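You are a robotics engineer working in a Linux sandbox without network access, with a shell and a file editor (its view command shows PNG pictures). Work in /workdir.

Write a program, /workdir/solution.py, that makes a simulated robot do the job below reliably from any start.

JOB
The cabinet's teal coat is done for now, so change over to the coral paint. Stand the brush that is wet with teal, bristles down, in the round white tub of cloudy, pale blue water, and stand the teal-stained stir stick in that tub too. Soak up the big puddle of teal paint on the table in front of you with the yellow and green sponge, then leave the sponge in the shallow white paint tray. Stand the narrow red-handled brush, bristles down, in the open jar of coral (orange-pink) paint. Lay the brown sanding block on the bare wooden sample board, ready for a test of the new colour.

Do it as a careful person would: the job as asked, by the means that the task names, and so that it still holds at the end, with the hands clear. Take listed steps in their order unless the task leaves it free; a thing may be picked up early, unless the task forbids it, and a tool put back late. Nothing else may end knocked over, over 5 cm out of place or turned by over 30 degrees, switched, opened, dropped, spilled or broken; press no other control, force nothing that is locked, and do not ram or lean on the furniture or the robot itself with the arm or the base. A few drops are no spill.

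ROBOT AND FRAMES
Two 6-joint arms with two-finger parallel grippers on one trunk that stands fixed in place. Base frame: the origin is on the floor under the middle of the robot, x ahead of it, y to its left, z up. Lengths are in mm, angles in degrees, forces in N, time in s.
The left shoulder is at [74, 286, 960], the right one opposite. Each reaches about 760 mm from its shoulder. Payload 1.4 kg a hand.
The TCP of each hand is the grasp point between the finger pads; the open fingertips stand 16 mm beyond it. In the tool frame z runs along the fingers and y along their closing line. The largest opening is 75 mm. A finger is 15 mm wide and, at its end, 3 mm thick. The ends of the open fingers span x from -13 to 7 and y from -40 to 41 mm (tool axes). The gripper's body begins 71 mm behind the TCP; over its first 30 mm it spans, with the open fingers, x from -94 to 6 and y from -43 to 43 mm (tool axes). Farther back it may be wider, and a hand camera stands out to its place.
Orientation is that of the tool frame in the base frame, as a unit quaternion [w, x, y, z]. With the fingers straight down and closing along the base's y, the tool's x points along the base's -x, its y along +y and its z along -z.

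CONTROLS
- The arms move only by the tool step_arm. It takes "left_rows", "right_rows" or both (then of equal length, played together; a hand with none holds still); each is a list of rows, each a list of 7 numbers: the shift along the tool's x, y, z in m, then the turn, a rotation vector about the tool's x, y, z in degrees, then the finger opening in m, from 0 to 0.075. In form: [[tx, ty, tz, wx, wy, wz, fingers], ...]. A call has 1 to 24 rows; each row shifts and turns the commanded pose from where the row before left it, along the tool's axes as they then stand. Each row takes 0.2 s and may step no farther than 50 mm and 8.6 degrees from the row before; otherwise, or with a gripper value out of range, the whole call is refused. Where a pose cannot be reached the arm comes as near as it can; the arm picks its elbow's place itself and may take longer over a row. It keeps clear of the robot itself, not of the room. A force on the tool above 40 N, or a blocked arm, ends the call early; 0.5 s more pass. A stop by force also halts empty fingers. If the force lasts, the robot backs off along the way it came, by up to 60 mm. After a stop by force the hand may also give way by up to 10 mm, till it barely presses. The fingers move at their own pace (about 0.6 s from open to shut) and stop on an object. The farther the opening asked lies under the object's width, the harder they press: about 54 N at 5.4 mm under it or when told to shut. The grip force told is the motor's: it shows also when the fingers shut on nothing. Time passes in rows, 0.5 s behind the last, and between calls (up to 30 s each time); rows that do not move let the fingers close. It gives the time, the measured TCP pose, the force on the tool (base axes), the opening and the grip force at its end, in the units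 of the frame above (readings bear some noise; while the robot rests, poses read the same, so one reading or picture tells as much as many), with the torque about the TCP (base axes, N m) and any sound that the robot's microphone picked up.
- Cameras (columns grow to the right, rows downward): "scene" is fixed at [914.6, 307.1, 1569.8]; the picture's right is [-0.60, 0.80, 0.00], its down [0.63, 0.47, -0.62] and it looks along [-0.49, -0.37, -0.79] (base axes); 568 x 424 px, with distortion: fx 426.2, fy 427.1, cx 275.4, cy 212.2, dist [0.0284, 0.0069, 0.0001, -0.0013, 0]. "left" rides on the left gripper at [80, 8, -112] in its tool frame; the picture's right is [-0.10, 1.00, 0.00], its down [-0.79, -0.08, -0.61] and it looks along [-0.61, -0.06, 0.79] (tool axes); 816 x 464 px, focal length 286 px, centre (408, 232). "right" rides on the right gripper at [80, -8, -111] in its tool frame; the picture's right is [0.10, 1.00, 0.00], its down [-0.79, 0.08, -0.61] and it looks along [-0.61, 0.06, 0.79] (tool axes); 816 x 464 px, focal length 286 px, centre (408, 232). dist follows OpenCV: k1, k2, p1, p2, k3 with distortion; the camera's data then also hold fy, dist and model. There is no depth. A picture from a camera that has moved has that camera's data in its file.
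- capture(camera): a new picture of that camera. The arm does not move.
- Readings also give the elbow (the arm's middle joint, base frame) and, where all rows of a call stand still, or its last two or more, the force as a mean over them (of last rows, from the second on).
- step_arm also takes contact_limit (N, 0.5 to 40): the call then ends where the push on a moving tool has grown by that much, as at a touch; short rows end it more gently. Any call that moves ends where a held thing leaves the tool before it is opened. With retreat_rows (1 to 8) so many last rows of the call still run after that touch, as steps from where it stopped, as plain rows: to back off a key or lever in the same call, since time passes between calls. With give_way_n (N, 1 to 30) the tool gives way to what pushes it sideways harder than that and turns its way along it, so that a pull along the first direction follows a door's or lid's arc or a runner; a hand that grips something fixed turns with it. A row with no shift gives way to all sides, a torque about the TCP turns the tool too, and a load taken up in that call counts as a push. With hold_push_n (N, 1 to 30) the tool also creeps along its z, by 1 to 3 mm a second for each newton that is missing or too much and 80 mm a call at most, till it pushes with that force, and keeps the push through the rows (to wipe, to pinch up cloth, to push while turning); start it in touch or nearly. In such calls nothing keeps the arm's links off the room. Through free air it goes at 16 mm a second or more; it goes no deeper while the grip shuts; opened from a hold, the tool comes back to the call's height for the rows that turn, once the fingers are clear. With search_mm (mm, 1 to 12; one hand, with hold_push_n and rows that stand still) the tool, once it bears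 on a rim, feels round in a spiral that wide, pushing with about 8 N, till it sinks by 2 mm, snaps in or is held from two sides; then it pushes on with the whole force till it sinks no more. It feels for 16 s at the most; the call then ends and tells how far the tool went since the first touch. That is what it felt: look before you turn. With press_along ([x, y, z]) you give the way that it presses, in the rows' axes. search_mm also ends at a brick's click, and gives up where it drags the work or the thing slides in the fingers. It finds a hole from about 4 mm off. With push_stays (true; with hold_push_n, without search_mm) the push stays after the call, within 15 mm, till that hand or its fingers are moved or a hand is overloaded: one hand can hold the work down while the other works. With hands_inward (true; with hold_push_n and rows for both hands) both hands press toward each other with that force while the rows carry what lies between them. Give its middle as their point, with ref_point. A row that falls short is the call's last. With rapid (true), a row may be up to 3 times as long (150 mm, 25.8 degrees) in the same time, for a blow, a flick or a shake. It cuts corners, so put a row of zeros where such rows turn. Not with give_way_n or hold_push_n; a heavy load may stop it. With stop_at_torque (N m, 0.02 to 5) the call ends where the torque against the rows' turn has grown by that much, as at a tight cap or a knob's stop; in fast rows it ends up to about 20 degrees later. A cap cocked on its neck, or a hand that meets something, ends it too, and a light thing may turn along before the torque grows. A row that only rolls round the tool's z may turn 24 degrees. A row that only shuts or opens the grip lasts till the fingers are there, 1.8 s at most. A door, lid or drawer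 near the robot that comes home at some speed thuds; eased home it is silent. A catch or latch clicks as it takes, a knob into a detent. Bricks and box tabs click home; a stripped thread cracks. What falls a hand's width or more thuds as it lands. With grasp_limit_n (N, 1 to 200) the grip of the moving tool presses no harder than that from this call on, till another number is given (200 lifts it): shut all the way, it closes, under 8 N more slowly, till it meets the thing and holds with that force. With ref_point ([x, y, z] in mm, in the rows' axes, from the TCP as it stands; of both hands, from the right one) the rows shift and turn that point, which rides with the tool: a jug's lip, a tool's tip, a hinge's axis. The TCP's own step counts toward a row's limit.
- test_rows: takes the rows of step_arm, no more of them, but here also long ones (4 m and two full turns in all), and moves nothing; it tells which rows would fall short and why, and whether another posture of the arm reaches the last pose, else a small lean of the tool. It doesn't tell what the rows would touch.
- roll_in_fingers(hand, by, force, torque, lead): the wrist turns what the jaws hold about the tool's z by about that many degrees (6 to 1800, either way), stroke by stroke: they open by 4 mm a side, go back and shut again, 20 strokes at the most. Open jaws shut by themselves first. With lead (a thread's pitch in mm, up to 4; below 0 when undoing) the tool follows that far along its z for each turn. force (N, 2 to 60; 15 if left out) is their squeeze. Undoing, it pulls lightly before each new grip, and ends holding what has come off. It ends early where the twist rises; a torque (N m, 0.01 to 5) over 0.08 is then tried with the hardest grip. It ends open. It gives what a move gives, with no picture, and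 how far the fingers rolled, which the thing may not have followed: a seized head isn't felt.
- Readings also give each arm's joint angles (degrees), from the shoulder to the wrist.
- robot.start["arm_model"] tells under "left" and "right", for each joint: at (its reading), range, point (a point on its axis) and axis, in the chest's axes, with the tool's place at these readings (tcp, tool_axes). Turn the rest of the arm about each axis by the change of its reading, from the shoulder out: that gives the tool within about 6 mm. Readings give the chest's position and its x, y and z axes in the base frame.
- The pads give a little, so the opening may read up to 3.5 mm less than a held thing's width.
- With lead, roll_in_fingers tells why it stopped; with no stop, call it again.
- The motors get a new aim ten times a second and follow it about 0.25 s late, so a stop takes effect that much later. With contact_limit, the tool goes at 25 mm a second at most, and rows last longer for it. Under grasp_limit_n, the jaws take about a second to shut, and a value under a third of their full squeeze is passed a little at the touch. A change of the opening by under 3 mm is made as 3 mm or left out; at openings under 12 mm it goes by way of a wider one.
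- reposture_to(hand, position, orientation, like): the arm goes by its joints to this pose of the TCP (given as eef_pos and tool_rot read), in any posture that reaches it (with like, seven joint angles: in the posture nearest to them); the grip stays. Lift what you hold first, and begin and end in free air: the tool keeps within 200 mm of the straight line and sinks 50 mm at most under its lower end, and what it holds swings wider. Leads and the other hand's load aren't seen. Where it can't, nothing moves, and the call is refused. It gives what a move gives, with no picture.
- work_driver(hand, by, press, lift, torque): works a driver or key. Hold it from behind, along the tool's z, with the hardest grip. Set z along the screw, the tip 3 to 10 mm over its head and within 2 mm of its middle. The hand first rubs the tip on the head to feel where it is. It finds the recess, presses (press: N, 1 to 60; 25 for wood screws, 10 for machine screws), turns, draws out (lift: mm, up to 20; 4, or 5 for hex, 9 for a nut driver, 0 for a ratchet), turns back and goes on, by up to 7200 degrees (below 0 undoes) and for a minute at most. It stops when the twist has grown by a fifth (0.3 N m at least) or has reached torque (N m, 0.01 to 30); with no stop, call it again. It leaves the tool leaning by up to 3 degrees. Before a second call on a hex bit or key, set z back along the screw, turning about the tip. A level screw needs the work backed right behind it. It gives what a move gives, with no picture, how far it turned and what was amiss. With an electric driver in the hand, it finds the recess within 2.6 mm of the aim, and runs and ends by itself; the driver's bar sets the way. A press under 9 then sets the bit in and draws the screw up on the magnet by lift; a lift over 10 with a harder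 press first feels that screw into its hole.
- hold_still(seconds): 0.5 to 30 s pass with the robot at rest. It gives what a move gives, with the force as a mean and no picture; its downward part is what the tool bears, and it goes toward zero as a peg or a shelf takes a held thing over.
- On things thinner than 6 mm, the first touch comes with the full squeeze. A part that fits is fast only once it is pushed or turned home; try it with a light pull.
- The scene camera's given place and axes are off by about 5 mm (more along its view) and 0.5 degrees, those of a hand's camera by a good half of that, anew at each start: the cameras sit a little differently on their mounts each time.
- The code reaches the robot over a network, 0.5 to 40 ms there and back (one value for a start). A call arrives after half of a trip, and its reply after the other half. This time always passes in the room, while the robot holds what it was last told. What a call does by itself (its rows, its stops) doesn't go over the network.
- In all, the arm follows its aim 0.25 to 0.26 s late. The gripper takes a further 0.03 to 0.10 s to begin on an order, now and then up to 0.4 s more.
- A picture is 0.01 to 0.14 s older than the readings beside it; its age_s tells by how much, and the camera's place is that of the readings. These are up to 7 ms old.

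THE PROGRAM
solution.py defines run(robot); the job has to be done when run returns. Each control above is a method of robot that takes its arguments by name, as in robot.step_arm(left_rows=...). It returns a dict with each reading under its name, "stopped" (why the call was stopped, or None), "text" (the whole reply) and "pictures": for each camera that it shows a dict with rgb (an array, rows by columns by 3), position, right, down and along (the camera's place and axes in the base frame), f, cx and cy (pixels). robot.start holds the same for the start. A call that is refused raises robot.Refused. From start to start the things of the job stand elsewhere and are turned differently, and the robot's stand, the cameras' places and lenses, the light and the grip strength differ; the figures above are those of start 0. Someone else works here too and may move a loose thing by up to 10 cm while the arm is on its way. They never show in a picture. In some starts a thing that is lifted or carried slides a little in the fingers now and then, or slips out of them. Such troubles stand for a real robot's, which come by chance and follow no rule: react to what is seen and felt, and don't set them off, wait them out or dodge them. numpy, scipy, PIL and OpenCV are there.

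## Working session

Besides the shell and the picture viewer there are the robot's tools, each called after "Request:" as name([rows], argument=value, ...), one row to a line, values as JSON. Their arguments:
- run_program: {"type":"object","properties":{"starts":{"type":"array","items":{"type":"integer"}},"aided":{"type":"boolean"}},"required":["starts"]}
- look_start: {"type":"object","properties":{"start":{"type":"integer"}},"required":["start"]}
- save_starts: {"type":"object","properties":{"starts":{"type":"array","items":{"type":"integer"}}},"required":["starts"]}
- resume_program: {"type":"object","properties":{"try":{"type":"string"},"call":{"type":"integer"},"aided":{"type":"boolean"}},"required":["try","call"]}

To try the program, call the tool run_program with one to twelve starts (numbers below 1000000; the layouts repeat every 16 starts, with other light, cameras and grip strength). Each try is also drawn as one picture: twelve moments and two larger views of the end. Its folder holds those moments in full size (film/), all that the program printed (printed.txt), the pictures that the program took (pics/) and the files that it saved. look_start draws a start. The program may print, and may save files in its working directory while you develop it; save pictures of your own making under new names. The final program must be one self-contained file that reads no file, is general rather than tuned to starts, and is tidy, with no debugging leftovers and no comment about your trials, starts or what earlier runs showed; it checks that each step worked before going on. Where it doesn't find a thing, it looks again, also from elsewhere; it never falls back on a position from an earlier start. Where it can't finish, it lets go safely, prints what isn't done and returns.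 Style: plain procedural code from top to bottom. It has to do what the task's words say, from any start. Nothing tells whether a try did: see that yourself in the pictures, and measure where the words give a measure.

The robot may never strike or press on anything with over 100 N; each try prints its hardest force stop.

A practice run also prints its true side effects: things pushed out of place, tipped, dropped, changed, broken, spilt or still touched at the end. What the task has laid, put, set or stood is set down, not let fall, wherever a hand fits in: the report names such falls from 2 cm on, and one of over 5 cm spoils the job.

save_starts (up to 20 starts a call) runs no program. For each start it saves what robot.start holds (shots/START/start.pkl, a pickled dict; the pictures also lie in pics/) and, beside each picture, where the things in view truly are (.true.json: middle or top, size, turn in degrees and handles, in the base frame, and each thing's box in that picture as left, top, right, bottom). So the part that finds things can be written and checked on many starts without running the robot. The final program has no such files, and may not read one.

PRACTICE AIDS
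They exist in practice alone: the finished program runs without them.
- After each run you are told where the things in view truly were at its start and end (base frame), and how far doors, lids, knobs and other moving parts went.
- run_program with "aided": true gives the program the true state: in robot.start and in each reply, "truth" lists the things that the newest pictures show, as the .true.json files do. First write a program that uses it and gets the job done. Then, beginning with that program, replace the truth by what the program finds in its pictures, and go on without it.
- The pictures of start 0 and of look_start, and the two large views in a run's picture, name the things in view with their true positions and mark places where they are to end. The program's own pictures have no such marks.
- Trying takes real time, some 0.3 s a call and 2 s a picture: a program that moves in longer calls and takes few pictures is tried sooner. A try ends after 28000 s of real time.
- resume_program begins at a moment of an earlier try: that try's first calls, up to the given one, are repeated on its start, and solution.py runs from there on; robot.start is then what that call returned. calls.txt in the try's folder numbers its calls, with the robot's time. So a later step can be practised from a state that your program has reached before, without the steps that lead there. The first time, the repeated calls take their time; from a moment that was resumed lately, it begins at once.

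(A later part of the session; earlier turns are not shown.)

```bash
cd /workdir; ls -la . src dev; cat src/a_base.py src/b_models.py
```

```text
.:
total 40
drwxr-xr-x  8 agent agent 4096 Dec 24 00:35 .
drwxr-xr-x 22 root  root  4096 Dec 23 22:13 ..
drwxr-xr-x  2 agent agent 4096 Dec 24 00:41 dev
drwxr-xr-x  2 agent agent 4096 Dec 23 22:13 pics
drwxr-xr-x  7 agent agent 4096 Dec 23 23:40 runs
drwxr-xr-x 78 agent agent 4096 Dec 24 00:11 shots
-rw-r--r--  1 agent agent 4612 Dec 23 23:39 solution.py
drwxr-xr-x  2 agent agent 4096 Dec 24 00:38 src
drwxr-xr-x  3 agent agent 4096 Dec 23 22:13 start0

dev:
total 157748
drwxr-xr-x 2 agent agent      4096 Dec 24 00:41 .
drwxr-xr-x 8 agent agent      4096 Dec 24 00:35 ..
-rw-r--r-- 1 agent agent      1423 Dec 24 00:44 a.txt
-rw-r--r-- 1 agent agent      2196 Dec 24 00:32 col.py
-rw-r--r-- 1 agent agent      1826 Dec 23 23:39 exp1.py
-rw-r--r-- 1 agent agent      5465 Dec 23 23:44 fit0.py
-rw-r--r-- 1 agent agent 129035163 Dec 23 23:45 fits0.pkl
-rw-r--r-- 1 agent agent       931 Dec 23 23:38 k0.py
-rw-r--r-- 1 agent agent      2786 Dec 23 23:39 kin0.py
-rw-r--r-- 1 agent agent      1523 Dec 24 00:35 lib.py
-rw-r--r-- 1 agent agent    241307 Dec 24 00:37 mean_left.png
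-rw-r--r-- 1 agent agent    244047 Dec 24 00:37 mean_right.png
-rw-r--r-- 1 agent agent   1108625 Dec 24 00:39 o0.png
-rw-r--r-- 1 agent agent   1602553 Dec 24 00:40 o13.png
-rw-r--r-- 1 agent agent   1719014 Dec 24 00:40 o26.png
-rw-r--r-- 1 agent agent   1586156 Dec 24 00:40 o7.png
-rw-r--r-- 1 agent agent     84177 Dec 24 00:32 scenefits.pkl
-rw-r--r-- 1 agent agent       577 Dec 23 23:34 sheet.py
-rw-r--r-- 1 agent agent   4434864 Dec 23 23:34 sheet_left_0.png
-rw-r--r-- 1 agent agent   4293752 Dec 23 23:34 sheet_left_8.png
-rw-r--r-- 1 agent agent   4334726 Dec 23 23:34 sheet_right_0.png
-rw-r--r-- 1 agent agent   4252111 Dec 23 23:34 sheet_right_8.png
-rw-r--r-- 1 agent agent   2166042 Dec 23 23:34 sheet_scene_0.png
-rw-r--r-- 1 agent agent   1413688 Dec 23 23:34 sheet_scene_12.png
-rw-r--r-- 1 agent agent   2102775 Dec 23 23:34 sheet_scene_6.png
-rw-r--r-- 1 agent agent      1221 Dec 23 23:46 t.py
-rw-r--r-- 1 agent agent      2361 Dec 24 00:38 t_cal.py
-rw-r--r-- 1 agent agent      1245 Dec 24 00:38 t_fing.py
-rw-r--r-- 1 agent agent      1075 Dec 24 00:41 t_scene.py
-rw-r--r-- 1 agent agent   2820343 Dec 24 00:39 v.png

src:
total 40
drwxr-xr-x 2 agent agent  4096 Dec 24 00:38 .
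drwxr-xr-x 8 agent agent  4096 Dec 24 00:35 ..
-rw-r--r-- 1 agent agent  3788 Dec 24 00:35 a_base.py
-rw-r--r-- 1 agent agent  3910 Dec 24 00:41 b_models.py
-rw-r--r-- 1 agent agent 13261 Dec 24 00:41 c_vision.py
-rw-r--r-- 1 agent agent  6182 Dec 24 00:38 d_world.py
"""Change over from teal to coral paint.

Lengths are in mm and angles in degrees. A pose is a pair (position, rotation matrix).
Shape models of the things are fitted to the edges in every picture. The same fit keeps a
running estimate of the errors of the cameras and of the arms' joint readings.
"""
import itertools

import cv2
import numpy as np
from scipy.spatial.transform import Rotation

TABLE = 720.0
X, Y, Z = np.eye(3)
SIDE = {"left": 1.0, "right": -1.0}


# ---------------------------------------------------------------- geometry

def turn(axis, degrees):
    return cv2.Rodrigues(np.asarray(axis, float) * np.radians(degrees))[0]


def turn_vector(R):
    return np.degrees(Rotation.from_matrix(R).as_rotvec())


def unit(v):
    return v / np.maximum(np.linalg.norm(v, axis=-1, keepdims=True), 1e-9)


def heading(degrees):
    return np.array([np.cos(np.radians(degrees)), np.sin(np.radians(degrees)), 0.0])


def bearing(v):
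    return np.degrees(np.arctan2(v[1], v[0]))


def chain(a, b):
    return a[0] + a[1] @ b[0], a[1] @ b[1]


def inverse(a):
    return -a[1].T @ a[0], a[1].T


def carry(pose, points):
    return np.asarray(points, float) @ pose[1].T + pose[0]


def shifted(pose, by):
    return pose[0] + by, pose[1]


def nudged(pose, six):
    """The pose, shifted and turned along its own axes."""
    return chain(pose, (six[:3], turn(six[3:], 1.0)))


def lying(place, height=0.0):
    """The pose of a thing that lies flat at (x, y, yaw)."""
    return np.array([place[0], place[1], TABLE + height]), turn(Z, place[2])


# ---------------------------------------------------------------- the arms

JOINT_LOW = np.array([-145.0, -88.0, -72.0, -88.0, -88.0, -118.0])
JOINT_HIGH = np.array([145.0, 118.0, 85.0, 88.0, 88.0, 118.0])
TOOL_AXES = np.array([[0.0, 0.0, 1.0], [0.0, 1.0, 0.0], [-1.0, 0.0, 0.0]])
WRIST_TO_TCP = np.array([44.0, 0.0, 166.3])


def arm_base(hand):
    return np.array([60.0, 300.0 * SIDE[hand], 960.0])


def arm_links(hand, q):
    """Shoulder, elbow, two wrist points and TCP, and the tool's rotation."""
    points, R = [arm_base(hand)], turn(Z, q[0])
    for pitch, link in zip((0.0, *q[1:4]), ([20, 0, 0], [0, 0, 264], [245, 0, 60], [74, 0, 0])):
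        R = R @ turn(Y, pitch)
        points.append(points[-1] + R @ link)
    R = R @ turn(Z, q[4]) @ turn(X, q[5]) @ TOOL_AXES
    return np.array(points[1:] + [points[-1] + R @ WRIST_TO_TCP]), R


def forward(hand, q):
    points, R = arm_links(hand, q)
    return points[-1], R


def joints_for(hand, pose):
    """The joint angles that give this tool pose, or None beyond the arm's length."""
    wrist = pose[0] - pose[1] @ WRIST_TO_TCP - arm_base(hand)
    swing = bearing(wrist)
    R = turn(Z, -swing) @ pose[1]
    yaw = np.degrees(np.arcsin(np.clip(R[1, 2], -1, 1)))
    pitch = bearing([R[0, 2], -R[2, 2]])
    rest = turn(Z, -yaw) @ turn(Y, -pitch) @ R @ TOOL_AXES.T
    out = np.hypot(*wrist[:2]) - 20 - 74 * np.cos(np.radians(pitch))
    up = wrist[2] + 74 * np.sin(np.radians(pitch))
    span, upper, fore = np.hypot(out, up), 264.0, 252.24
    if not upper - fore < span < upper + fore:
        return None
    shoulder = 90 - bearing([out, up]) - np.degrees(np.arccos((upper**2 + span**2 - fore**2) / (2 * upper * span)))
    elbow = 103.76 - np.degrees(np.arccos((upper**2 + fore**2 - span**2) / (2 * upper * fore)))
    return np.array([swing, shoulder, elbow, pitch - shoulder - elbow, yaw, bearing(rest[1:, 1])])


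def read_joints(reply, hand):
    q, s = reply[hand + "_joint angles"], SIDE[hand]
    return np.array([-s * q[0], q[1], q[3] - 90, q[4], s * (q[5] - 90), -s * q[6]])


def read_pose(reply, hand):
    w, x, y, z = reply[hand + "_tool_rot"]
    return np.array(reply[hand + "_eef_pos"], float), Rotation.from_quat([x, y, z, w]).as_matrix()


# ---------------------------------------------------------------- shapes and colours of the things

WET, STICK, SPONGE, NARROW, BLOCK = "teal brush", "stir stick", "sponge", "red brush", "sanding block"
TUB, TRAY, JAR, BOARD = "tub", "tray", "coral jar", "sample board"

# hue, its tolerance, least and greatest saturation, with the table taken as white
PALETTE = {"pine": (66, 17, 0.10, 0.40), "wood": (69, 15, 0.19, 0.75), "cork": (62, 11, 0.36, 1.1),
           "teal": (-144, 24, 0.27, 9.0), "water": (-150, 30, 0.07, 0.36), "green": (158, 24, 0.17, 9.0),
           "yellow": (82, 14, 0.45, 9.0), "red": (32, 11, 0.22, 9.0), "coral": (47, 11, 0.22, 1.1)}


def rounded(length, width, radius):
    """A rectangle with round corners, anticlockwise."""
    corners = ((1, 1), (-1, 1), (-1, -1), (1, -1))
    return np.array([np.multiply(sign, (length / 2 - radius, width / 2 - radius)) + radius * heading(a)[:2]
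                     for k, sign in enumerate(corners) for a in np.linspace(90 * k, 90 * k + 90, 10)])


def circle(radius):
    return rounded(2 * radius, 2 * radius, radius)


def mirrored(*profile):
    """An outline from pairs of (place along the thing, half width), anticlockwise."""
    half = np.array(profile, float)
    return np.vstack([half * [1, -1], half[::-1]])


# length, width, height; x runs toward the bristles or the painted end
SIZE = {WET: (228, 42, 14), STICK: (200, 18, 4), NARROW: (228, 22, 11), SPONGE: (92, 62, 32), BLOCK: (110, 62, 30),
        BOARD: (180, 100, 14), TRAY: (142, 126, 20), TUB: (114, 114, 100), JAR: (78, 78, 68)}
# colour, outline, and the heights of its edge where the flank faces the camera and where it faces away
PIECES = {
    WET: [("pine", mirrored((-114, 1), (-111, 5), (-105, 8.5), (-95, 11.5), (-80, 13.2), (-70, 13.5), (-50, 12),
                            (-30, 9.5), (-15, 8), (-5, 8.5), (2, 11.5), (8, 16), (14, 18), (32, 18)), 5, 10),
          ("wood", mirrored((64, 17.5), (85, 19)), 5, 11.5), ("teal", mirrored((85, 19), (112, 20.5)), 6, 11)],
    NARROW: [("red", mirrored((-114, 1), (-111, 4.5), (-100, 7.5), (-80, 9.2), (-70, 9.2), (-50, 8), (-30, 7),
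                              (-15, 7.3), (0, 8.6), (31, 9)), 4, 8),
             ("wood", mirrored((64, 9.3), (113, 11.5)), 4.5, 8)],
    STICK: [("wood", mirrored((-100, 9), (40, 9)), 1, 3.3), ("teal", mirrored((40, 9), (100, 9)), 1.5, 3.3)],
    SPONGE: [("green", rounded(94, 64, 7), None, 30), ("yellow", rounded(94, 64, 7), 2, None)],
    BLOCK: [("cork", rounded(109, 61, 4), 3, 27)],
    BOARD: [("wood", rounded(180, 100, 1), 1.5, 14)],
    TRAY: [("white", rounded(142, 126, 13), 17, 19)],
    TUB: [("rim", circle(57), 100, 100), ("water", circle(51), None, 66)],
    JAR: [("coral", circle(37.5), None, 67), ("coral", circle(38), 2, None)]}
THINGS = list(SIZE)
YAW_RANGE = {WET: 360, STICK: 360, NARROW: 360, SPONGE: 180, BLOCK: 180, BOARD: 180, TRAY: 180, TUB: 1, JAR: 1}


def outline_samples(name):
    """Points round each piece: place, outward normal, the two heights, and colour."""
    rows, colours = [], []
    for colour, outline, near, far in PIECES[name]:
        loop = np.vstack([outline, outline[:1]])
        way = np.r_[0, np.cumsum(np.linalg.norm(np.diff(loop, axis=0), axis=1))]
        at = np.arange(2.5, way[-1] - 1, 4.5)
        before, point, after = (np.c_[np.interp(at + d, way, loop[:, 0]), np.interp(at + d, way, loop[:, 1])]
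                                for d in (-1, 0, 1))
        for p, t in zip(point, unit(after - before)):
            joint = len(PIECES[name]) > 1 and YAW_RANGE[name] == 360 and abs(t[1]) > 0.9 and abs(p[0]) < 95
            heights = (far, far) if joint else (near, far)
            rows.append([*p, t[1], -t[0], *(np.nan if h is None else h for h in heights)])
            colours.append(colour)
    return np.array(rows), np.array(colours)


OUTLINES = {name: outline_samples(name) for name in THINGS}
```

```bash
cd /workdir; cat src/c_vision.py src/d_world.py
```

```text
# ---------------------------------------------------------------- pictures

def given_camera(picture):
    axes = np.array([picture["right"], picture["down"], picture["along"]], float).T
    return np.array(picture["position"], float), Rotation.from_matrix(axes).as_matrix()


def project(view, camera, points):
    local = (points - camera[0]) @ camera[1]
    u = np.clip(local[..., :2] / np.maximum(local[..., 2:], 1e-3), -3, 3)
    if view["dist"].any():
        k1, k2, p1, p2, k3 = view["dist"]
        x, y = u[..., 0], u[..., 1]
        r = np.minimum(x * x + y * y, 1.2)
        gain = 1 + r * (k1 + r * (k2 + r * k3))
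        u = np.stack([x * gain + 2 * p1 * x * y + p2 * (r + 2 * x * x),
                      y * gain + p1 * (r + 2 * y * y) + 2 * p2 * x * y], -1)
    return u * view["focal"] + view["centre"]


def sample(image, pixels):
    """The image's values at these pixels, zero outside it."""
    grid = pixels.reshape(-1, pixels.shape[-2], 2).astype(np.float32)
    return cv2.remap(image, grid, None, cv2.INTER_LINEAR).reshape(pixels.shape[:-1] + image.shape[2:])


def table_grid(xs, ys, height=0.0):
    return np.dstack([*np.meshgrid(xs, ys), np.full((len(ys), len(xs)), TABLE + height)])


def ramp(value, at, width):
    return np.clip((value - at) / width + 0.5, 0, 1)


def prepare(picture, camera):
    """Balances the picture on the grey table and works out its colour maps."""
    view = {"focal": np.array([picture["f"], picture.get("fy", picture["f"])]),
            "centre": np.array([picture["cx"], picture["cy"]]) - 0.5,
            "dist": np.array(picture.get("dist", np.zeros(5)), float)}
    rgb = cv2.GaussianBlur(np.asarray(picture["rgb"], np.float32), (0, 0), 0.7)
    grey = sample(rgb, project(view, camera, table_grid(np.arange(340, 860, 7), np.arange(-460, 460, 7))))
    grey = grey[grey.min(-1) > 90]
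    if len(grey) < 100:
        grey = rgb[rgb.min(-1) >= np.median(rgb.min(-1))]
    white = np.ones(3)
    for limit in (0.25, 0.12, 0.06):
        tint = np.ptp(grey / white, axis=1) / (grey / white).mean(1)
        white = np.median(grey[tint <= max(limit, np.percentile(tint, 20))], axis=0)
    r, g, b = cv2.split(rgb / white.astype(np.float32))
    light = (r + g + b) / 3
    view["levels"] = np.dstack([light, 0.866 * (r - g), (r + g) / 2 - b])
    hue = np.degrees(np.arctan2(view["levels"][..., 2], view["levels"][..., 1]))
    strength = np.hypot(view["levels"][..., 1], view["levels"][..., 2]) / (light + 0.02)
    burnt = ramp(rgb[..., 0], 250, 6)
    for colour, (middle, tolerance, least, most) in PALETTE.items():
        off = (hue - middle + 180) % 360 - 180
        off = np.maximum(-off, off - 14 * burnt)
        view[colour] = (ramp(-off, -tolerance, 8) * ramp(strength, least, 0.06) * ramp(-strength, -most, 0.1)
                        * ramp(light, 0.16, 0.08))
    view["grey"] = ramp(-strength, -0.11, 0.06)
    view["robot"] = cv2.dilate(((light < 0.47) & (strength < 0.2)).astype(np.uint8), np.ones((3, 3)))
    view["open"] = 1 - view["robot"].astype(np.float32)
    if "dist" in picture or light.shape[1] < 1.5 * light.shape[0]:
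        view["open"][:] = light > 0.3
    return view


# ---------------------------------------------------------------- coarse search

CELL = 3.0
TEMPLATES = {}


def layers(name):
    """What a thing looks like from above: colour map, height, weight, outline, band, and rim around it."""
    if name == TRAY:
        return [("bright", 18, 1.0, PIECES[TRAY][0][1], 6, 1), ("grey", 10, 0.4, PIECES[TRAY][0][1], 99, None)]
    if name == TUB:
        return [("edge", 100, 0.8, circle(58), 5, 4), ("water", 72, 0.6, circle(48), 99, 12),
                ("grey", 100, 0.2, circle(56), 8, None)]
    if name == JAR:
        return [("coral", 62, 1.0, circle(35), 99, 14), ("coral", 30, 0.5, circle(38), 99, 22)]
    if name == SPONGE:
        return [("green", 29, 1.0, PIECES[SPONGE][0][1], 99, 3)]
    rim = 2 + SIZE[name][2] / 3
    found = [(colour, (near + far) / 2, 1.0 if k else 2.0, outline, 99, rim)
             for k, (colour, outline, near, far) in enumerate(PIECES[name])]
    if name in (WET, NARROW):
        found.append(("grey", 9, 0.5, mirrored((36, 6), (60, 6)), 99, None))
    return found


def templates(name):
    """One stack of correlation kernels for each yaw."""
    if name not in TEMPLATES:
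        half = int(np.hypot(*SIZE[name][:2]) / 2 + 30)
        kernels, total = [], sum(layer[2] for layer in layers(name))
        for _, _, weight, outline, band, rim in layers(name):
            mask = cv2.fillPoly(np.zeros((2 * half + 1,) * 2, np.uint8), [np.int32(np.round(outline + half))], 1)
            inside = (mask > 0) & (cv2.distanceTransform(mask, cv2.DIST_L2, 5) <= band)
            kernel = inside / inside.sum()
            if rim is not None:
                away = cv2.distanceTransform(1 - mask, cv2.DIST_L2, 5)
                around = (away > rim) & (away <= rim + 7)
                kernel = kernel - around / around.sum()
            kernels.append(cv2.blur(np.float32(kernel * weight / total * CELL**2), (3, 3)))
        cells = int(half / CELL)
        TEMPLATES[name] = []
        for yaw in np.arange(0, YAW_RANGE[name], 4.0 if YAW_RANGE[name] == 360 else 7.5):
            R = turn(Z, yaw)[:2, :2] / CELL
            move = np.c_[R, cells - R @ [half, half]]
            TEMPLATES[name].append((yaw, cv2.warpAffine(np.dstack(kernels), move, (2 * cells + 1,) * 2)))
    return TEMPLATES[name]


def from_above(view, camera, colour, grid):
    pixels = project(view, camera, grid)
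    if colour not in ("bright", "edge"):
        return sample(view[colour], pixels)
    light = np.log(sample(view["levels"], pixels)[..., 0] + 0.05)
    usable = cv2.erode(sample(view["open"], pixels), np.ones((3, 3)))
    if colour == "edge":
        return np.minimum(cv2.morphologyEx(light, cv2.MORPH_GRADIENT, np.ones((3, 3))) / 0.2, 1) * usable
    return np.clip((light - cv2.medianBlur(cv2.GaussianBlur(light, (0, 0), 2.5), 5)) / 0.12, -0.6, 0.6) * usable


def candidates(view, camera, name, region, height=0.0, count=3):
    """The best places (score, (x, y, yaw)) for a thing within the region (x0, x1, y0, y1)."""
    stacks = templates(name)
    margin = stacks[0][1].shape[0] // 2 * CELL
    xs, ys = (np.arange(low - margin, high + margin + CELL, CELL) for low, high in (region[:2], region[2:]))
    maps = np.dstack([from_above(view, camera, layer[0], table_grid(xs, ys, height + layer[1])) for layer in layers(name)])
    scores = np.array([cv2.matchTemplate(np.float32(maps), stack, cv2.TM_CCORR) for _, stack in stacks])
    yaws, span, found = np.array([yaw for yaw, _ in stacks]), YAW_RANGE[name], []
    for _ in range(count):
        k, row, column = np.unravel_index(scores.argmax(), scores.shape)
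        found.append((scores.max(), np.array([region[0] + column * CELL, region[2] + row * CELL, yaws[k]])))
        alike = np.abs((yaws - yaws[k] + span / 2) % span - span / 2) < 35
        scores[alike, max(row - 8, 0):row + 9, max(column - 8, 0):column + 9] = -9
    return found


# ---------------------------------------------------------------- fitting shapes to edges

def silhouette(name, pose, camera):
    """A thing's visible edge points and their normals in its own frame, and their colours."""
    rows, colours = OUTLINES[name]
    eye = pose[1].T @ (camera[0] - pose[0])
    facing = (unit(eye[:2] - rows[:, :2]) * rows[:, 2:4]).sum(1)
    heights = np.where((facing > 0) == (eye[2] > 0), rows[:, 4], rows[:, 5])
    keep = np.isfinite(heights)
    if name in (TUB, JAR):
        keep &= (np.abs(facing) > 0.4) | (colours == "rim")
    return np.c_[rows[:, :2], heights][keep], np.c_[rows[:, 2:4], np.zeros(len(rows))][keep], colours[keep]


def hidden(points, camera, poses, name):
    """Which points lie behind one of the other things."""
    covered = np.zeros(len(points), bool)
    for other, pose in poses.items():
        if other != name and other not in (STICK, WET, NARROW):
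            length, width, height = SIZE[other]
            local, eye = carry(inverse(pose), points), carry(inverse(pose), camera[0])
            for level in np.linspace(0.25, 1, 4) * height:
                share = (level - local[:, 2]) / (eye[2] - local[:, 2] + 1e-6)
                cut = (local + share[:, None] * (eye - local))[:, :2] / [length / 2 + 2, width / 2 + 2]
                within = np.linalg.norm(cut, ord=2 if YAW_RANGE[other] == 1 else np.inf, axis=1) < 1
                covered |= within & (share > 0) & (share < 1) & (other != TRAY or level == 0)
    return covered


def find_edges(view, camera, name, poses, reach):
    """Searches across a thing's outline for its edges.

    Gives the points (own frame), their normals in the picture, where along these the edges
    lie, which edges were found, and which points are in plain view."""
    pose = poses[name]
    points, normals, colours = silhouette(name, pose, camera)
    pixels, along, outward = (project(view, camera, carry(pose, p))
                              for p in (points, points + np.cross(Z, normals), points + normals))
    across = unit((along - pixels)[:, ::-1] * [1, -1])
    across *= np.sign(((outward - pixels) * across).sum(1))[:, None]
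    steps = np.arange(-reach - 1.5, reach + 1.6, 0.5)
    line = pixels[:, None] + steps[None, :, None] * across[:, None]
    levels = sample(view["levels"], line)
    tint = np.array([heading(PALETTE[c][0])[:2] if c in PALETTE else (0, 0) for c in colours])
    plain = np.isin(colours, ("white", "rim"))
    signal = np.where(plain[:, None], levels[..., 0], (levels[..., 1:] * tint[:, None]).sum(-1))
    drop = signal[:, :-4] - signal[:, 4:]
    drop[colours == "rim"] = np.abs(drop[colours == "rim"])
    for colour in set(colours) & set(PALETTE):
        drop[colours == colour] *= 0.3 + 0.7 * sample(view[colour], line[colours == colour])[:, :-4]
    clear = sample(view["open"], line) > 0.99
    drop *= clear[:, :-4] & clear[:, 4:]
    peak = (np.minimum(drop, 0.1 + 0.3 * drop) * np.exp(-0.7 * (steps[2:-2] / (reach + 0.5))**2)).argmax(1)
    k, i = np.clip(peak, 1, drop.shape[1] - 2), np.arange(len(points))
    bend = np.minimum(drop[i, k - 1] - 2 * drop[i, k] + drop[i, k + 1], -1e-6)
    offset = steps[k + 2] + np.clip(0.25 * (drop[i, k - 1] - drop[i, k + 1]) / bend, -0.75, 0.75)
    middle = len(steps) // 2
    visible = clear[:, middle - 3] & clear[:, middle + 3] & ~hidden(carry(pose, points), camera, poses, name)
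    found = visible & (peak == k) & (drop[i, k] > np.where(colours == "water", 0.025, 0.035))
    return points, across, (pixels * across).sum(1) + offset, found, visible


def agreement(view, camera, name, poses):
    """The share of the visible outline that lies on edges, and the share of it that is visible."""
    distance = np.linalg.norm(poses[name][0] - camera[0])
    slack = max(1.3, (2.8 if name == TUB else 1.8) * view["focal"][0] / distance)
    points, across, edges, found, visible = find_edges(view, camera, name, poses, np.ceil(slack) + 2)
    off = np.abs(edges - (project(view, camera, carry(poses[name], points)) * across).sum(1))
    return (found & (off < slack)).sum() / max(visible.sum(), 12), visible.mean()


def fit(view, arrange, names, mean, spread, free, reaches, start=None):
    """Fits parameters with a Gaussian prior to the edges of the named things.

    arrange(parameters) gives the camera and the poses of the things; only the parameters
    listed in free act on them. Gives the new mean and covariance."""
    now, result = np.array(mean if start is None else start, float), spread
    for reach in reaches:
        camera, poses = arrange(now)
        edges = [find_edges(view, camera, name, poses, reach) for name in names]
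        across, target, found = (np.concatenate([e[k] for e in edges]) for k in (1, 2, 3))

        def predicted(parameters):
            eye, placed = arrange(parameters)
            points = np.vstack([carry(placed[name], e[0]) for name, e in zip(names, edges)])
            return (project(view, eye, points) * across).sum(1)

        here, slope = predicted(now), np.zeros((len(target), len(now)))
        for k in free:
            slope[:, k] = (predicted(now + 0.01 * (np.arange(len(now)) == k)) - here) / 0.01
        residual, step = target - here + slope @ (now - mean), now - mean
        for softness in (2.0, 1.0, 0.7, 0.7):
            weight = found / (1 + ((residual - slope @ step) / (softness * max(reach / 3, 1)))**2) / 2.0**2
            result = np.linalg.solve(np.eye(len(now)) + spread @ (slope.T * weight) @ slope, spread)
            step = result @ (slope.T @ (weight * residual))
        now = mean + step
    return now, (result + result.T) / 2


def fit_lying(view, camera, name, place, others, height=0.0):
    """Fits one lying thing, starting at the place. Gives agreement, visible share and place."""
    def arrange(at):
        return camera, {**others, name: lying(at, height)}

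    scale = view["focal"][0] / np.linalg.norm(lying(place)[0] - camera[0])
    reaches = [max(2, round(mm * scale)) for mm in (11, 7, 4, 2)]
    place, _ = fit(view, arrange, [name], place, np.diag([100.0, 100.0, 36.0 * (YAW_RANGE[name] > 1)]), range(3), reaches)
    return *agreement(view, camera, name, arrange(place)[1]), place


# ---------------------------------------------------------------- the running estimate

PARTS = {"scene": [8, 8, 8, 0.5, 0.5, 0.5]}
for _hand in SIDE:
    PARTS[_hand, "offsets"] = [1.0, 2.0, 1.5, 2.5, 2.0, 2.5]
    PARTS[_hand, "play"] = [0.15, 0.2, 0.25, 0.3, 0.3, 0.3]
    PARTS[_hand, "sag"] = [0.7, 0.7, 0.7]
    PARTS[_hand, "mount"] = [0.8, 0.8, 0.8, 0.35, 0.35, 0.35]
PARTS.update({name: [12, 12, 8 * (YAW_RANGE[name] > 1)] for name in THINGS})
_ends = np.cumsum([len(deviations) for deviations in PARTS.values()])
SLOT = {part: np.arange(end - len(PARTS[part]), end) for part, end in zip(PARTS, _ends)}
# the outline of one wide open finger in the tool frame, as the hand's camera sees it
FINGER = np.array([[-30, 37.5, -22], [-14.5, 37.5, 0.5], [-7.5, 37.5, 9], [-1, 37.5, 13], [3.5, 37.8, 13],
                   [3.6, 40.3, 16], [4, 42.2, 11], [4, 43.2, 5.5], [4, 45.7, -7], [4, 51, -21], [4, 57, -35]])


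def new_world(robot):
    world = {"robot": robot, "reply": robot.start, "mean": np.zeros(_ends[-1]),
             "spread": np.diag(np.concatenate(list(PARTS.values())) ** 2.0),
             "lying": {}, "random": np.random.default_rng(1), "mount": {}, "puddle": None,
             "aim": {hand: read_pose(robot.start, hand) for hand in SIDE}, "grip": {hand: 75.0 for hand in SIDE},
             "held": {}, "standing": {}}
    for hand in SIDE:
        mount = chain(inverse(read_pose(robot.start, hand)), given_camera(robot.start["pictures"][hand]))
        world["mount"][hand] = mount_from_fingers(robot.start["pictures"][hand], mount)
    return world


def mount_from_fingers(picture, mount):
    """The camera's pose on the hand, shifted until the open fingers appear where they should."""
    view = prepare(picture, given_camera(picture))
    points, normals = [], []
    for side in (1, -1):
        line = np.vstack([np.linspace(a, b, int(np.linalg.norm(b - a) / 2) + 2) for a, b in zip(FINGER, FINGER[1:])])
        line = line * [1, side, 1]
        pixels = project(view, mount, line)
        points.append(line)
        normals.append(unit(np.gradient(pixels, axis=0)[:, ::-1]) * [side, -side])
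    points, normals = np.vstack(points), np.vstack(normals)
    bright = np.minimum(view["levels"][..., 0] + np.hypot(view["levels"][..., 1], view["levels"][..., 2]), 0.7)
    shift = np.zeros(3)
    for step, gap in ((2.0, 3.5), (0.7, 2.0), (0.25, 1.5)):
        trials = shift + step * np.array(list(itertools.product(range(-4, 5), repeat=3)))
        pixels = project(view, mount, points - trials[:, None])
        contrast = (sample(bright, pixels + gap * normals) - sample(bright, pixels - gap * normals)).mean(1)
        shift = trials[(contrast - 0.0004 * (trials**2).sum(1)).argmax()]
    return shifted(mount, shift)


def forget(world, part, value=0.0):
    """Starts the estimate of one part afresh."""
    slot = SLOT[part]
    world["mean"][slot] = value
    world["spread"][slot, :] = 0
    world["spread"][:, slot] = 0
    world["spread"][slot, slot] = np.square(PARTS[part])


def joint_errors(hand, q, state):
    """How far the joints truly are from their readings q."""
    points, _ = arm_links(hand, q)
    out = (points - points[0]) @ heading(q[0])
    levers = [(out[1] + 2 * out[3]) / 1000 - 0.9, (out[3] - out[1]) / 250 - 1.0, (out[4] - out[2]) / 200 - 0.4]
    return state[SLOT[hand, "offsets"]] + state[SLOT[hand, "play"]] + np.r_[0, state[SLOT[hand, "sag"]] * levers, 0, 0]


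def true_tool(world, hand, state=None):
    q = read_joints(world["reply"], hand)
    truly = forward(hand, q + joint_errors(hand, q, world["mean"] if state is None else state))
    return chain(truly, chain(inverse(forward(hand, q)), read_pose(world["reply"], hand)))


def camera_pose(world, source, state):
    if source == "scene":
        return nudged(world["scene"], state[SLOT["scene"]])
    return nudged(chain(true_tool(world, source, state), world["mount"][source]), state[SLOT[source, "mount"]])


def camera_slots(source):
    return np.concatenate([SLOT[part] for part in PARTS if part == source or part[0] == source])


def pose_of(world, name, state=None):
    return lying((world["mean"] if state is None else state)[SLOT[name]], world["lying"][name])


def all_poses(world, state=None):
    return {name: pose_of(world, name, state) for name in world["lying"]}


def rough_alignment(world, view, source):
    """A state, drawn from the estimate's spread, at which the things' colours fall where they should."""
    mean, slots = world["mean"], camera_slots(source)
    camera, inner, outer, colours = camera_pose(world, source, mean), [], [], []
    for name, pose in all_poses(world).items():
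        points, normals, tints = (a[::2] for a in silhouette(name, pose, camera))
        depth = min(SIZE[name][1] / 3.5, 8)
        inner.append(carry(pose, points - depth * normals))
        outer.append(carry(pose, points + 8 * normals))
        colours.append(tints)
    points, colours = np.array([np.vstack(inner), np.vstack(outer)]), np.concatenate(colours)
    pixels = project(view, camera, points)
    slope = np.array([project(view, camera_pose(world, source, mean + 0.01 * (np.arange(len(mean)) == k)), points)
                      - pixels for k in slots]) / 0.01
    near = (np.abs(pixels - view["centre"]).max(0) < view["centre"] + 40).all(1)
    prior = world["spread"][np.ix_(slots, slots)]
    centre, spread, stiffness = np.zeros(len(slots)), 1.5 * prior, np.linalg.inv(prior)
    for blur in (4.0, 3.0, 2.0, 1.5):
        draws = centre + world["random"].normal(size=(1200, len(slots))) @ np.linalg.cholesky(spread).T
        score = -0.15 * ((draws @ stiffness) * draws).sum(1)
        for colour in sorted(set(colours[near]) & set(PALETTE)):
            pick = near & (colours == colour)
            values = sample(cv2.GaussianBlur(view[colour], (0, 0), blur),
                            pixels[:, pick] + np.tensordot(draws, slope[:, :, pick], 1))
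            score += np.maximum(values[:, 0] - values[:, 1], 0).sum(1)
        best = draws[np.argsort(-score)[:40]]
        centre, spread = best.mean(0), 1.3 * np.cov(best.T) + 0.002 * prior
    return mean + world["spread"][:, slots] @ stiffness @ centre
```

```bash
cd /workdir; cat dev/lib.py dev/t_cal.py dev/kin0.py dev/t_scene.py
```

```text
import pickle,json,time,sys,glob,os
for f in ('a_base','b_models','c_vision'): exec(open(f'/workdir/src/{f}.py').read())
np.set_printoptions(precision=1,suppress=True,linewidth=170)
TN={'wet paint brush':WET,'used stir stick':STICK,'wax sponge':SPONGE,'narrow paint brush':NARROW,'sanding block':BLOCK,'brush water tub':TUB,'white paint tray':TRAY,'coral paint jar':JAR,'bare sample board':BOARD}
def tplace(t):
    if 'yaw' in t: return np.array([*t['centre'][:2],t['yaw']])
    c=np.array(t['corners'])[:,:2];e=[c[1]-c[0]+c[2]-c[3],c[2]-c[1]+c[3]-c[0]];e=max(e,key=np.linalg.norm)
    return np.array([*c.mean(0),bearing(e)])
def tdict(things): return {TN[t['name']]:tplace(t) for t in things if t['name'] in TN}
def truth(s):
    th={}
    for c in ('scene','right','left'): th.update(tdict(json.load(open(f'/workdir/shots/{s}/pics/000_{c}.true.json'))['things']))
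    return th
def start(s): return pickle.load(open(f'/workdir/shots/{s}/start.pkl','rb'))
def perr(n,a,b):
    d=a-b;r=YAW_RANGE[n];d[2]=0 if r==1 else (d[2]+r/2)%r-r/2;return d
def draw(pic,view,camera,poses,sc=2,names=None):
    im=cv2.resize(pic['rgb'][:,:,::-1],None,fx=sc,fy=sc,interpolation=cv2.INTER_CUBIC)
    for n in names or poses:
        P,ac,ed,found,vis=find_edges(view,camera,n,poses,3);u=project(view,camera,carry(poses[n],P));off=np.abs(ed-(u*ac).sum(1))
        for v,f,s,o in zip(u,found,vis,off): cv2.circle(im,tuple(((v+.5)*sc-.5).round().astype(int)),1,(0,200,0) if f and o<1.5 else (0,0,255) if s else (255,0,0),-1)
    return im
exec(open('/workdir/dev/lib.py').read());exec(open('/workdir/src/d_world.py').read())
class Rb: pass
RES=[];
for s in (1,2,3,7):
    L=pickle.load(open(f'runs/003_start{s}/log.pkl','rb'));T=tdict(L[0]['truth']);rb=Rb();rb.start=start(s);w=new_world(rb)
    print(s,[w['mount'][h][0] for h in SIDE])
    for n in THINGS:
        w['lying'][n]=0;forget(w,n,T[n]);sl=SLOT[n];w['spread'][sl,sl]=[.3,.3,.3*(YAW_RANGE[n]>1)]
    for i,e in enumerate(L[:-1]):
        src=e['cam'];w['reply']=e['read'];w['scene']=given_camera(L[0]['pic']);t0=time.time()
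        if src!='scene': forget(w,(src,'play'))
        cam0=camera_pose(w,src,w['mean']);v=prepare(e['pic'],cam0);tool0=None if src=='scene' else true_tool(w,src)
        st=rough_alignment(w,v,src);arr=lambda x:(camera_pose(w,src,x),all_poses(w,x))
        w['mean'],w['spread']=fit(v,arr,THINGS,w['mean'],w['spread'],np.r_[camera_slots(src),np.concatenate([SLOT[n] for n in THINGS])],(6,4,3,2,2),st)
        cam,poses=arr(w['mean']);ag={n:agreement(v,cam,n,poses) for n in THINGS}
        txt=' '.join('%s %.2f'%(n[:3]+n[-2:],a[0]) for n,a in ag.items() if a[1]>.3)
        if src=='scene': print(i,w['mean'][:6],txt)
        elif s==1:
            t1=true_tool(w,src);print(i,src,'jump',t1[0]-tool0[0],turn_vector(t1[1]@tool0[1].T),txt,'%.1fs'%(time.time()-t0))
        for n in THINGS:
            P,ac,ed,found,vis=find_edges(v,cam,n,poses,5);_,N,col=silhouette(n,poses[n],cam);u=project(v,cam,carry(poses[n],P));off=ed-(u*ac).sum(1)
            dn=((project(v,cam,carry(poses[n],P+N))-u)*ac).sum(1);dz=((project(v,cam,carry(poses[n],P+Z))-u)*ac).sum(1)
            if src!='scene': RES+= [(n,c,p[2],abs(nn[0])>.8,o,a,b,p[0]) for c,p,nn,o,a,b,f in zip(col,P,N,off,dn,dz,found) if f]
        if (s,i) in((1,0),(1,7),(1,13),(1,26)): cv2.imwrite(f'dev/o{i}.png',draw(e['pic'],v,cam,poses))
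    for h in SIDE: print(h,w['mean'][SLOT[h,'offsets']],w['mean'][SLOT[h,'sag']],w['mean'][SLOT[h,'mount']])
G={}
for r in RES: G.setdefault((r[0],str(r[1]),float(r[2])),[]).append(r[3:])
np.set_printoptions(precision=2)
for k,v in sorted(G.items()):
    v=np.array(v,float);A=np.c_[v[:,2]*v[:,0],v[:,2]*(1-v[:,0]),v[:,3]];x=np.zeros(3)
    for it in range(10): wt=1/(1+(v[:,1]-A@x)**2);x=np.linalg.solve((A.T*wt)@A+np.eye(3),(A.T*wt)@v[:,1])
    print(k,len(v),'ends,sides,z',x,'mad %.2f'%np.median(np.abs(v[:,1]-A@x)))
import numpy as np, cv2, pickle, time
from scipy.spatial.transform import Rotation
np.set_printoptions(precision=1,suppress=True,linewidth=160)
SIDE={'left':1.0,'right':-1.0}
R0=np.array([[0,0,1.],[0,1,0],[-1,0,0]])
LOW=np.array([-148,-88,-70,-88,-88,-118.]);HIGH=np.array([148,118,85,88,88,118.])
def rot(axis,deg):
    a=np.asarray(axis,float); return cv2.Rodrigues(a/np.linalg.norm(a)*np.radians(deg))[0]
X,Y,Z=np.eye(3)
def fk(h,a):
    R=rot(Z,a[0]);p=np.array([60,300*SIDE[h],960.])+R@[20,0,0]
    R=R@rot(Y,a[1]);p=p+R@[0,0,264]
    R=R@rot(Y,a[2]);p=p+R@[245,0,60]
    R=R@rot(Y,a[3]);p=p+R@[74,0,0]
    R=R@rot(Z,a[4])@rot(X,a[5])@R0
    return p+R@[44,0,166.3],R
def ik(h,p,R):
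    w=p-R@[44,0,166.3]-[60,300*SIDE[h],960]
    a0=np.degrees(np.arctan2(w[1],w[0]));Q=rot(Z,-a0)@R
    yaw=np.degrees(np.arcsin(np.clip(Q[1,2],-1,1)));pit=np.arctan2(-Q[2,2],Q[0,2])
    M=rot(Z,-yaw)@rot(Y,-np.degrees(pit))@Q@R0.T
    r=np.hypot(w[0],w[1])-20-74*np.cos(pit);z=w[2]+74*np.sin(pit);d=np.hypot(r,z);L=252.24
    c=(264**2+d*d-L*L)/(2*264*d);e=(264**2+L*L-d*d)/(2*264*L)
    if abs(c)>1 or abs(e)>1: return None
    a1=90-np.degrees(np.arctan2(z,r)+np.arccos(c));a2=103.76-np.degrees(np.arccos(e))
    return np.array([a0,a1,a2,np.degrees(pit)-a1-a2,yaw,np.degrees(np.arctan2(M[2,1],M[1,1]))])
def margin(a): return -99 if a is None else min((a-LOW).min(),(HIGH-a).min())
def joints(r,h):
    q=r[h+'_joint angles'];s=SIDE[h]
    return np.array([-s*q[0],q[1],q[3]-90,q[4],s*(q[5]-90),-s*q[6]])
def pose(r,h): return np.array(r[h+'_eef_pos'],float),Rotation.from_quat(r[h+'_tool_rot'],scalar_first=True).as_matrix()
def orient(az,pitch,roll,yaw=0): return rot(Z,az)@rot(Y,pitch)@rot(Z,yaw)@rot(X,roll)@R0
CMD={};GRIP={'left':75,'right':75}
def rows_for(h,path):
    rows=[];p,R=CMD[h]
    for p1,R1 in path:
        rows.append([*map(float,R.T@(p1-p)/1000),*map(float,np.degrees(cv2.Rodrigues(R.T@R1)[0].ravel())),GRIP[h]/1000]);p,R=p1,R1
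    return rows
def play(robot,h,path,**kw):
    for i in range(0,len(path),24):
        part=path[i:i+24]
        r=robot.step_arm(**{h+'_rows':rows_for(h,part)},**kw)
        CMD[h]=part[-1]
        if r['stopped']:
            print('STOP',r['stopped']);CMD[h]=pose(r,h);break
    return r
def jpath(h,p,R,mm=40,deg=8):
    a0=ik(h,*CMD[h]);a1=ik(h,p,R);n=1
    while True:
        path=[fk(h,a0+(a1-a0)*t) for t in np.linspace(0,1,n+1)]
        if all(np.linalg.norm(a[0]-b[0])<mm and np.degrees(np.linalg.norm(cv2.Rodrigues(a[1].T@b[1])[0]))<deg for a,b in zip(path,path[1:])): return path[1:]
        n+=1
def lpath(h,p,R,mm=40,deg=8):
    p0,R0_=CMD[h];w=cv2.Rodrigues(R0_.T@R)[0]
    n=int(max(np.linalg.norm(p-p0)/mm,np.degrees(np.linalg.norm(w))/deg))+1
    return [(p0+(p-p0)*t,R0_@cv2.Rodrigues(w*t)[0]) for t in np.arange(1,n+1)/n]
exec(open('/workdir/dev/lib.py').read())
res={n:[] for n in THINGS};t0=time.time()
for s in range(int(sys.argv[1]),int(sys.argv[2])):
    pic=start(s)['pictures']['scene'];T=truth(s);cam=given_camera(pic);v=prepare(pic,cam)
    for n in THINGS:
        cs=candidates(v,cam,n,(230,880,-560,500),count=6 if n==TRAY else 3);fs=[(c[0],*fit_lying(v,cam,n,c[1],{})) for c in cs]
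        good=[f for f in fs if np.hypot(*perr(n,f[3],T[n])[:2])<25 and abs(perr(n,f[3],T[n])[2])<8];bad=[f for f in fs if np.hypot(*perr(n,f[3],T[n])[:2])>=25 or abs(perr(n,f[3],T[n])[2])>=8]
        g=max(good,key=lambda f:f[0]+f[1]) if good else (0,0,0,T[n]);b=max(bad,key=lambda f:f[0]+f[1]) if bad else (0,0,0,T[n])
        res[n].append([g[0],g[1],b[0],b[1]])
        if g[0]+g[1]<b[0]+b[1]+0.3: print(s,n,'good %.2f %.2f vis %.2f'%g[:3],'bad %.2f %.2f vis %.2f'%b[:3],b[3],T[n])
print(time.time()-t0);np.set_printoptions(precision=2)
for n,r in res.items(): r=np.array(r);print(n.ljust(14),'good min',r[:,:2].min(0),'med',np.median(r[:,:2],0),'bad max',r[:,2:].max(0),'med',np.median(r[:,2:],0))
```

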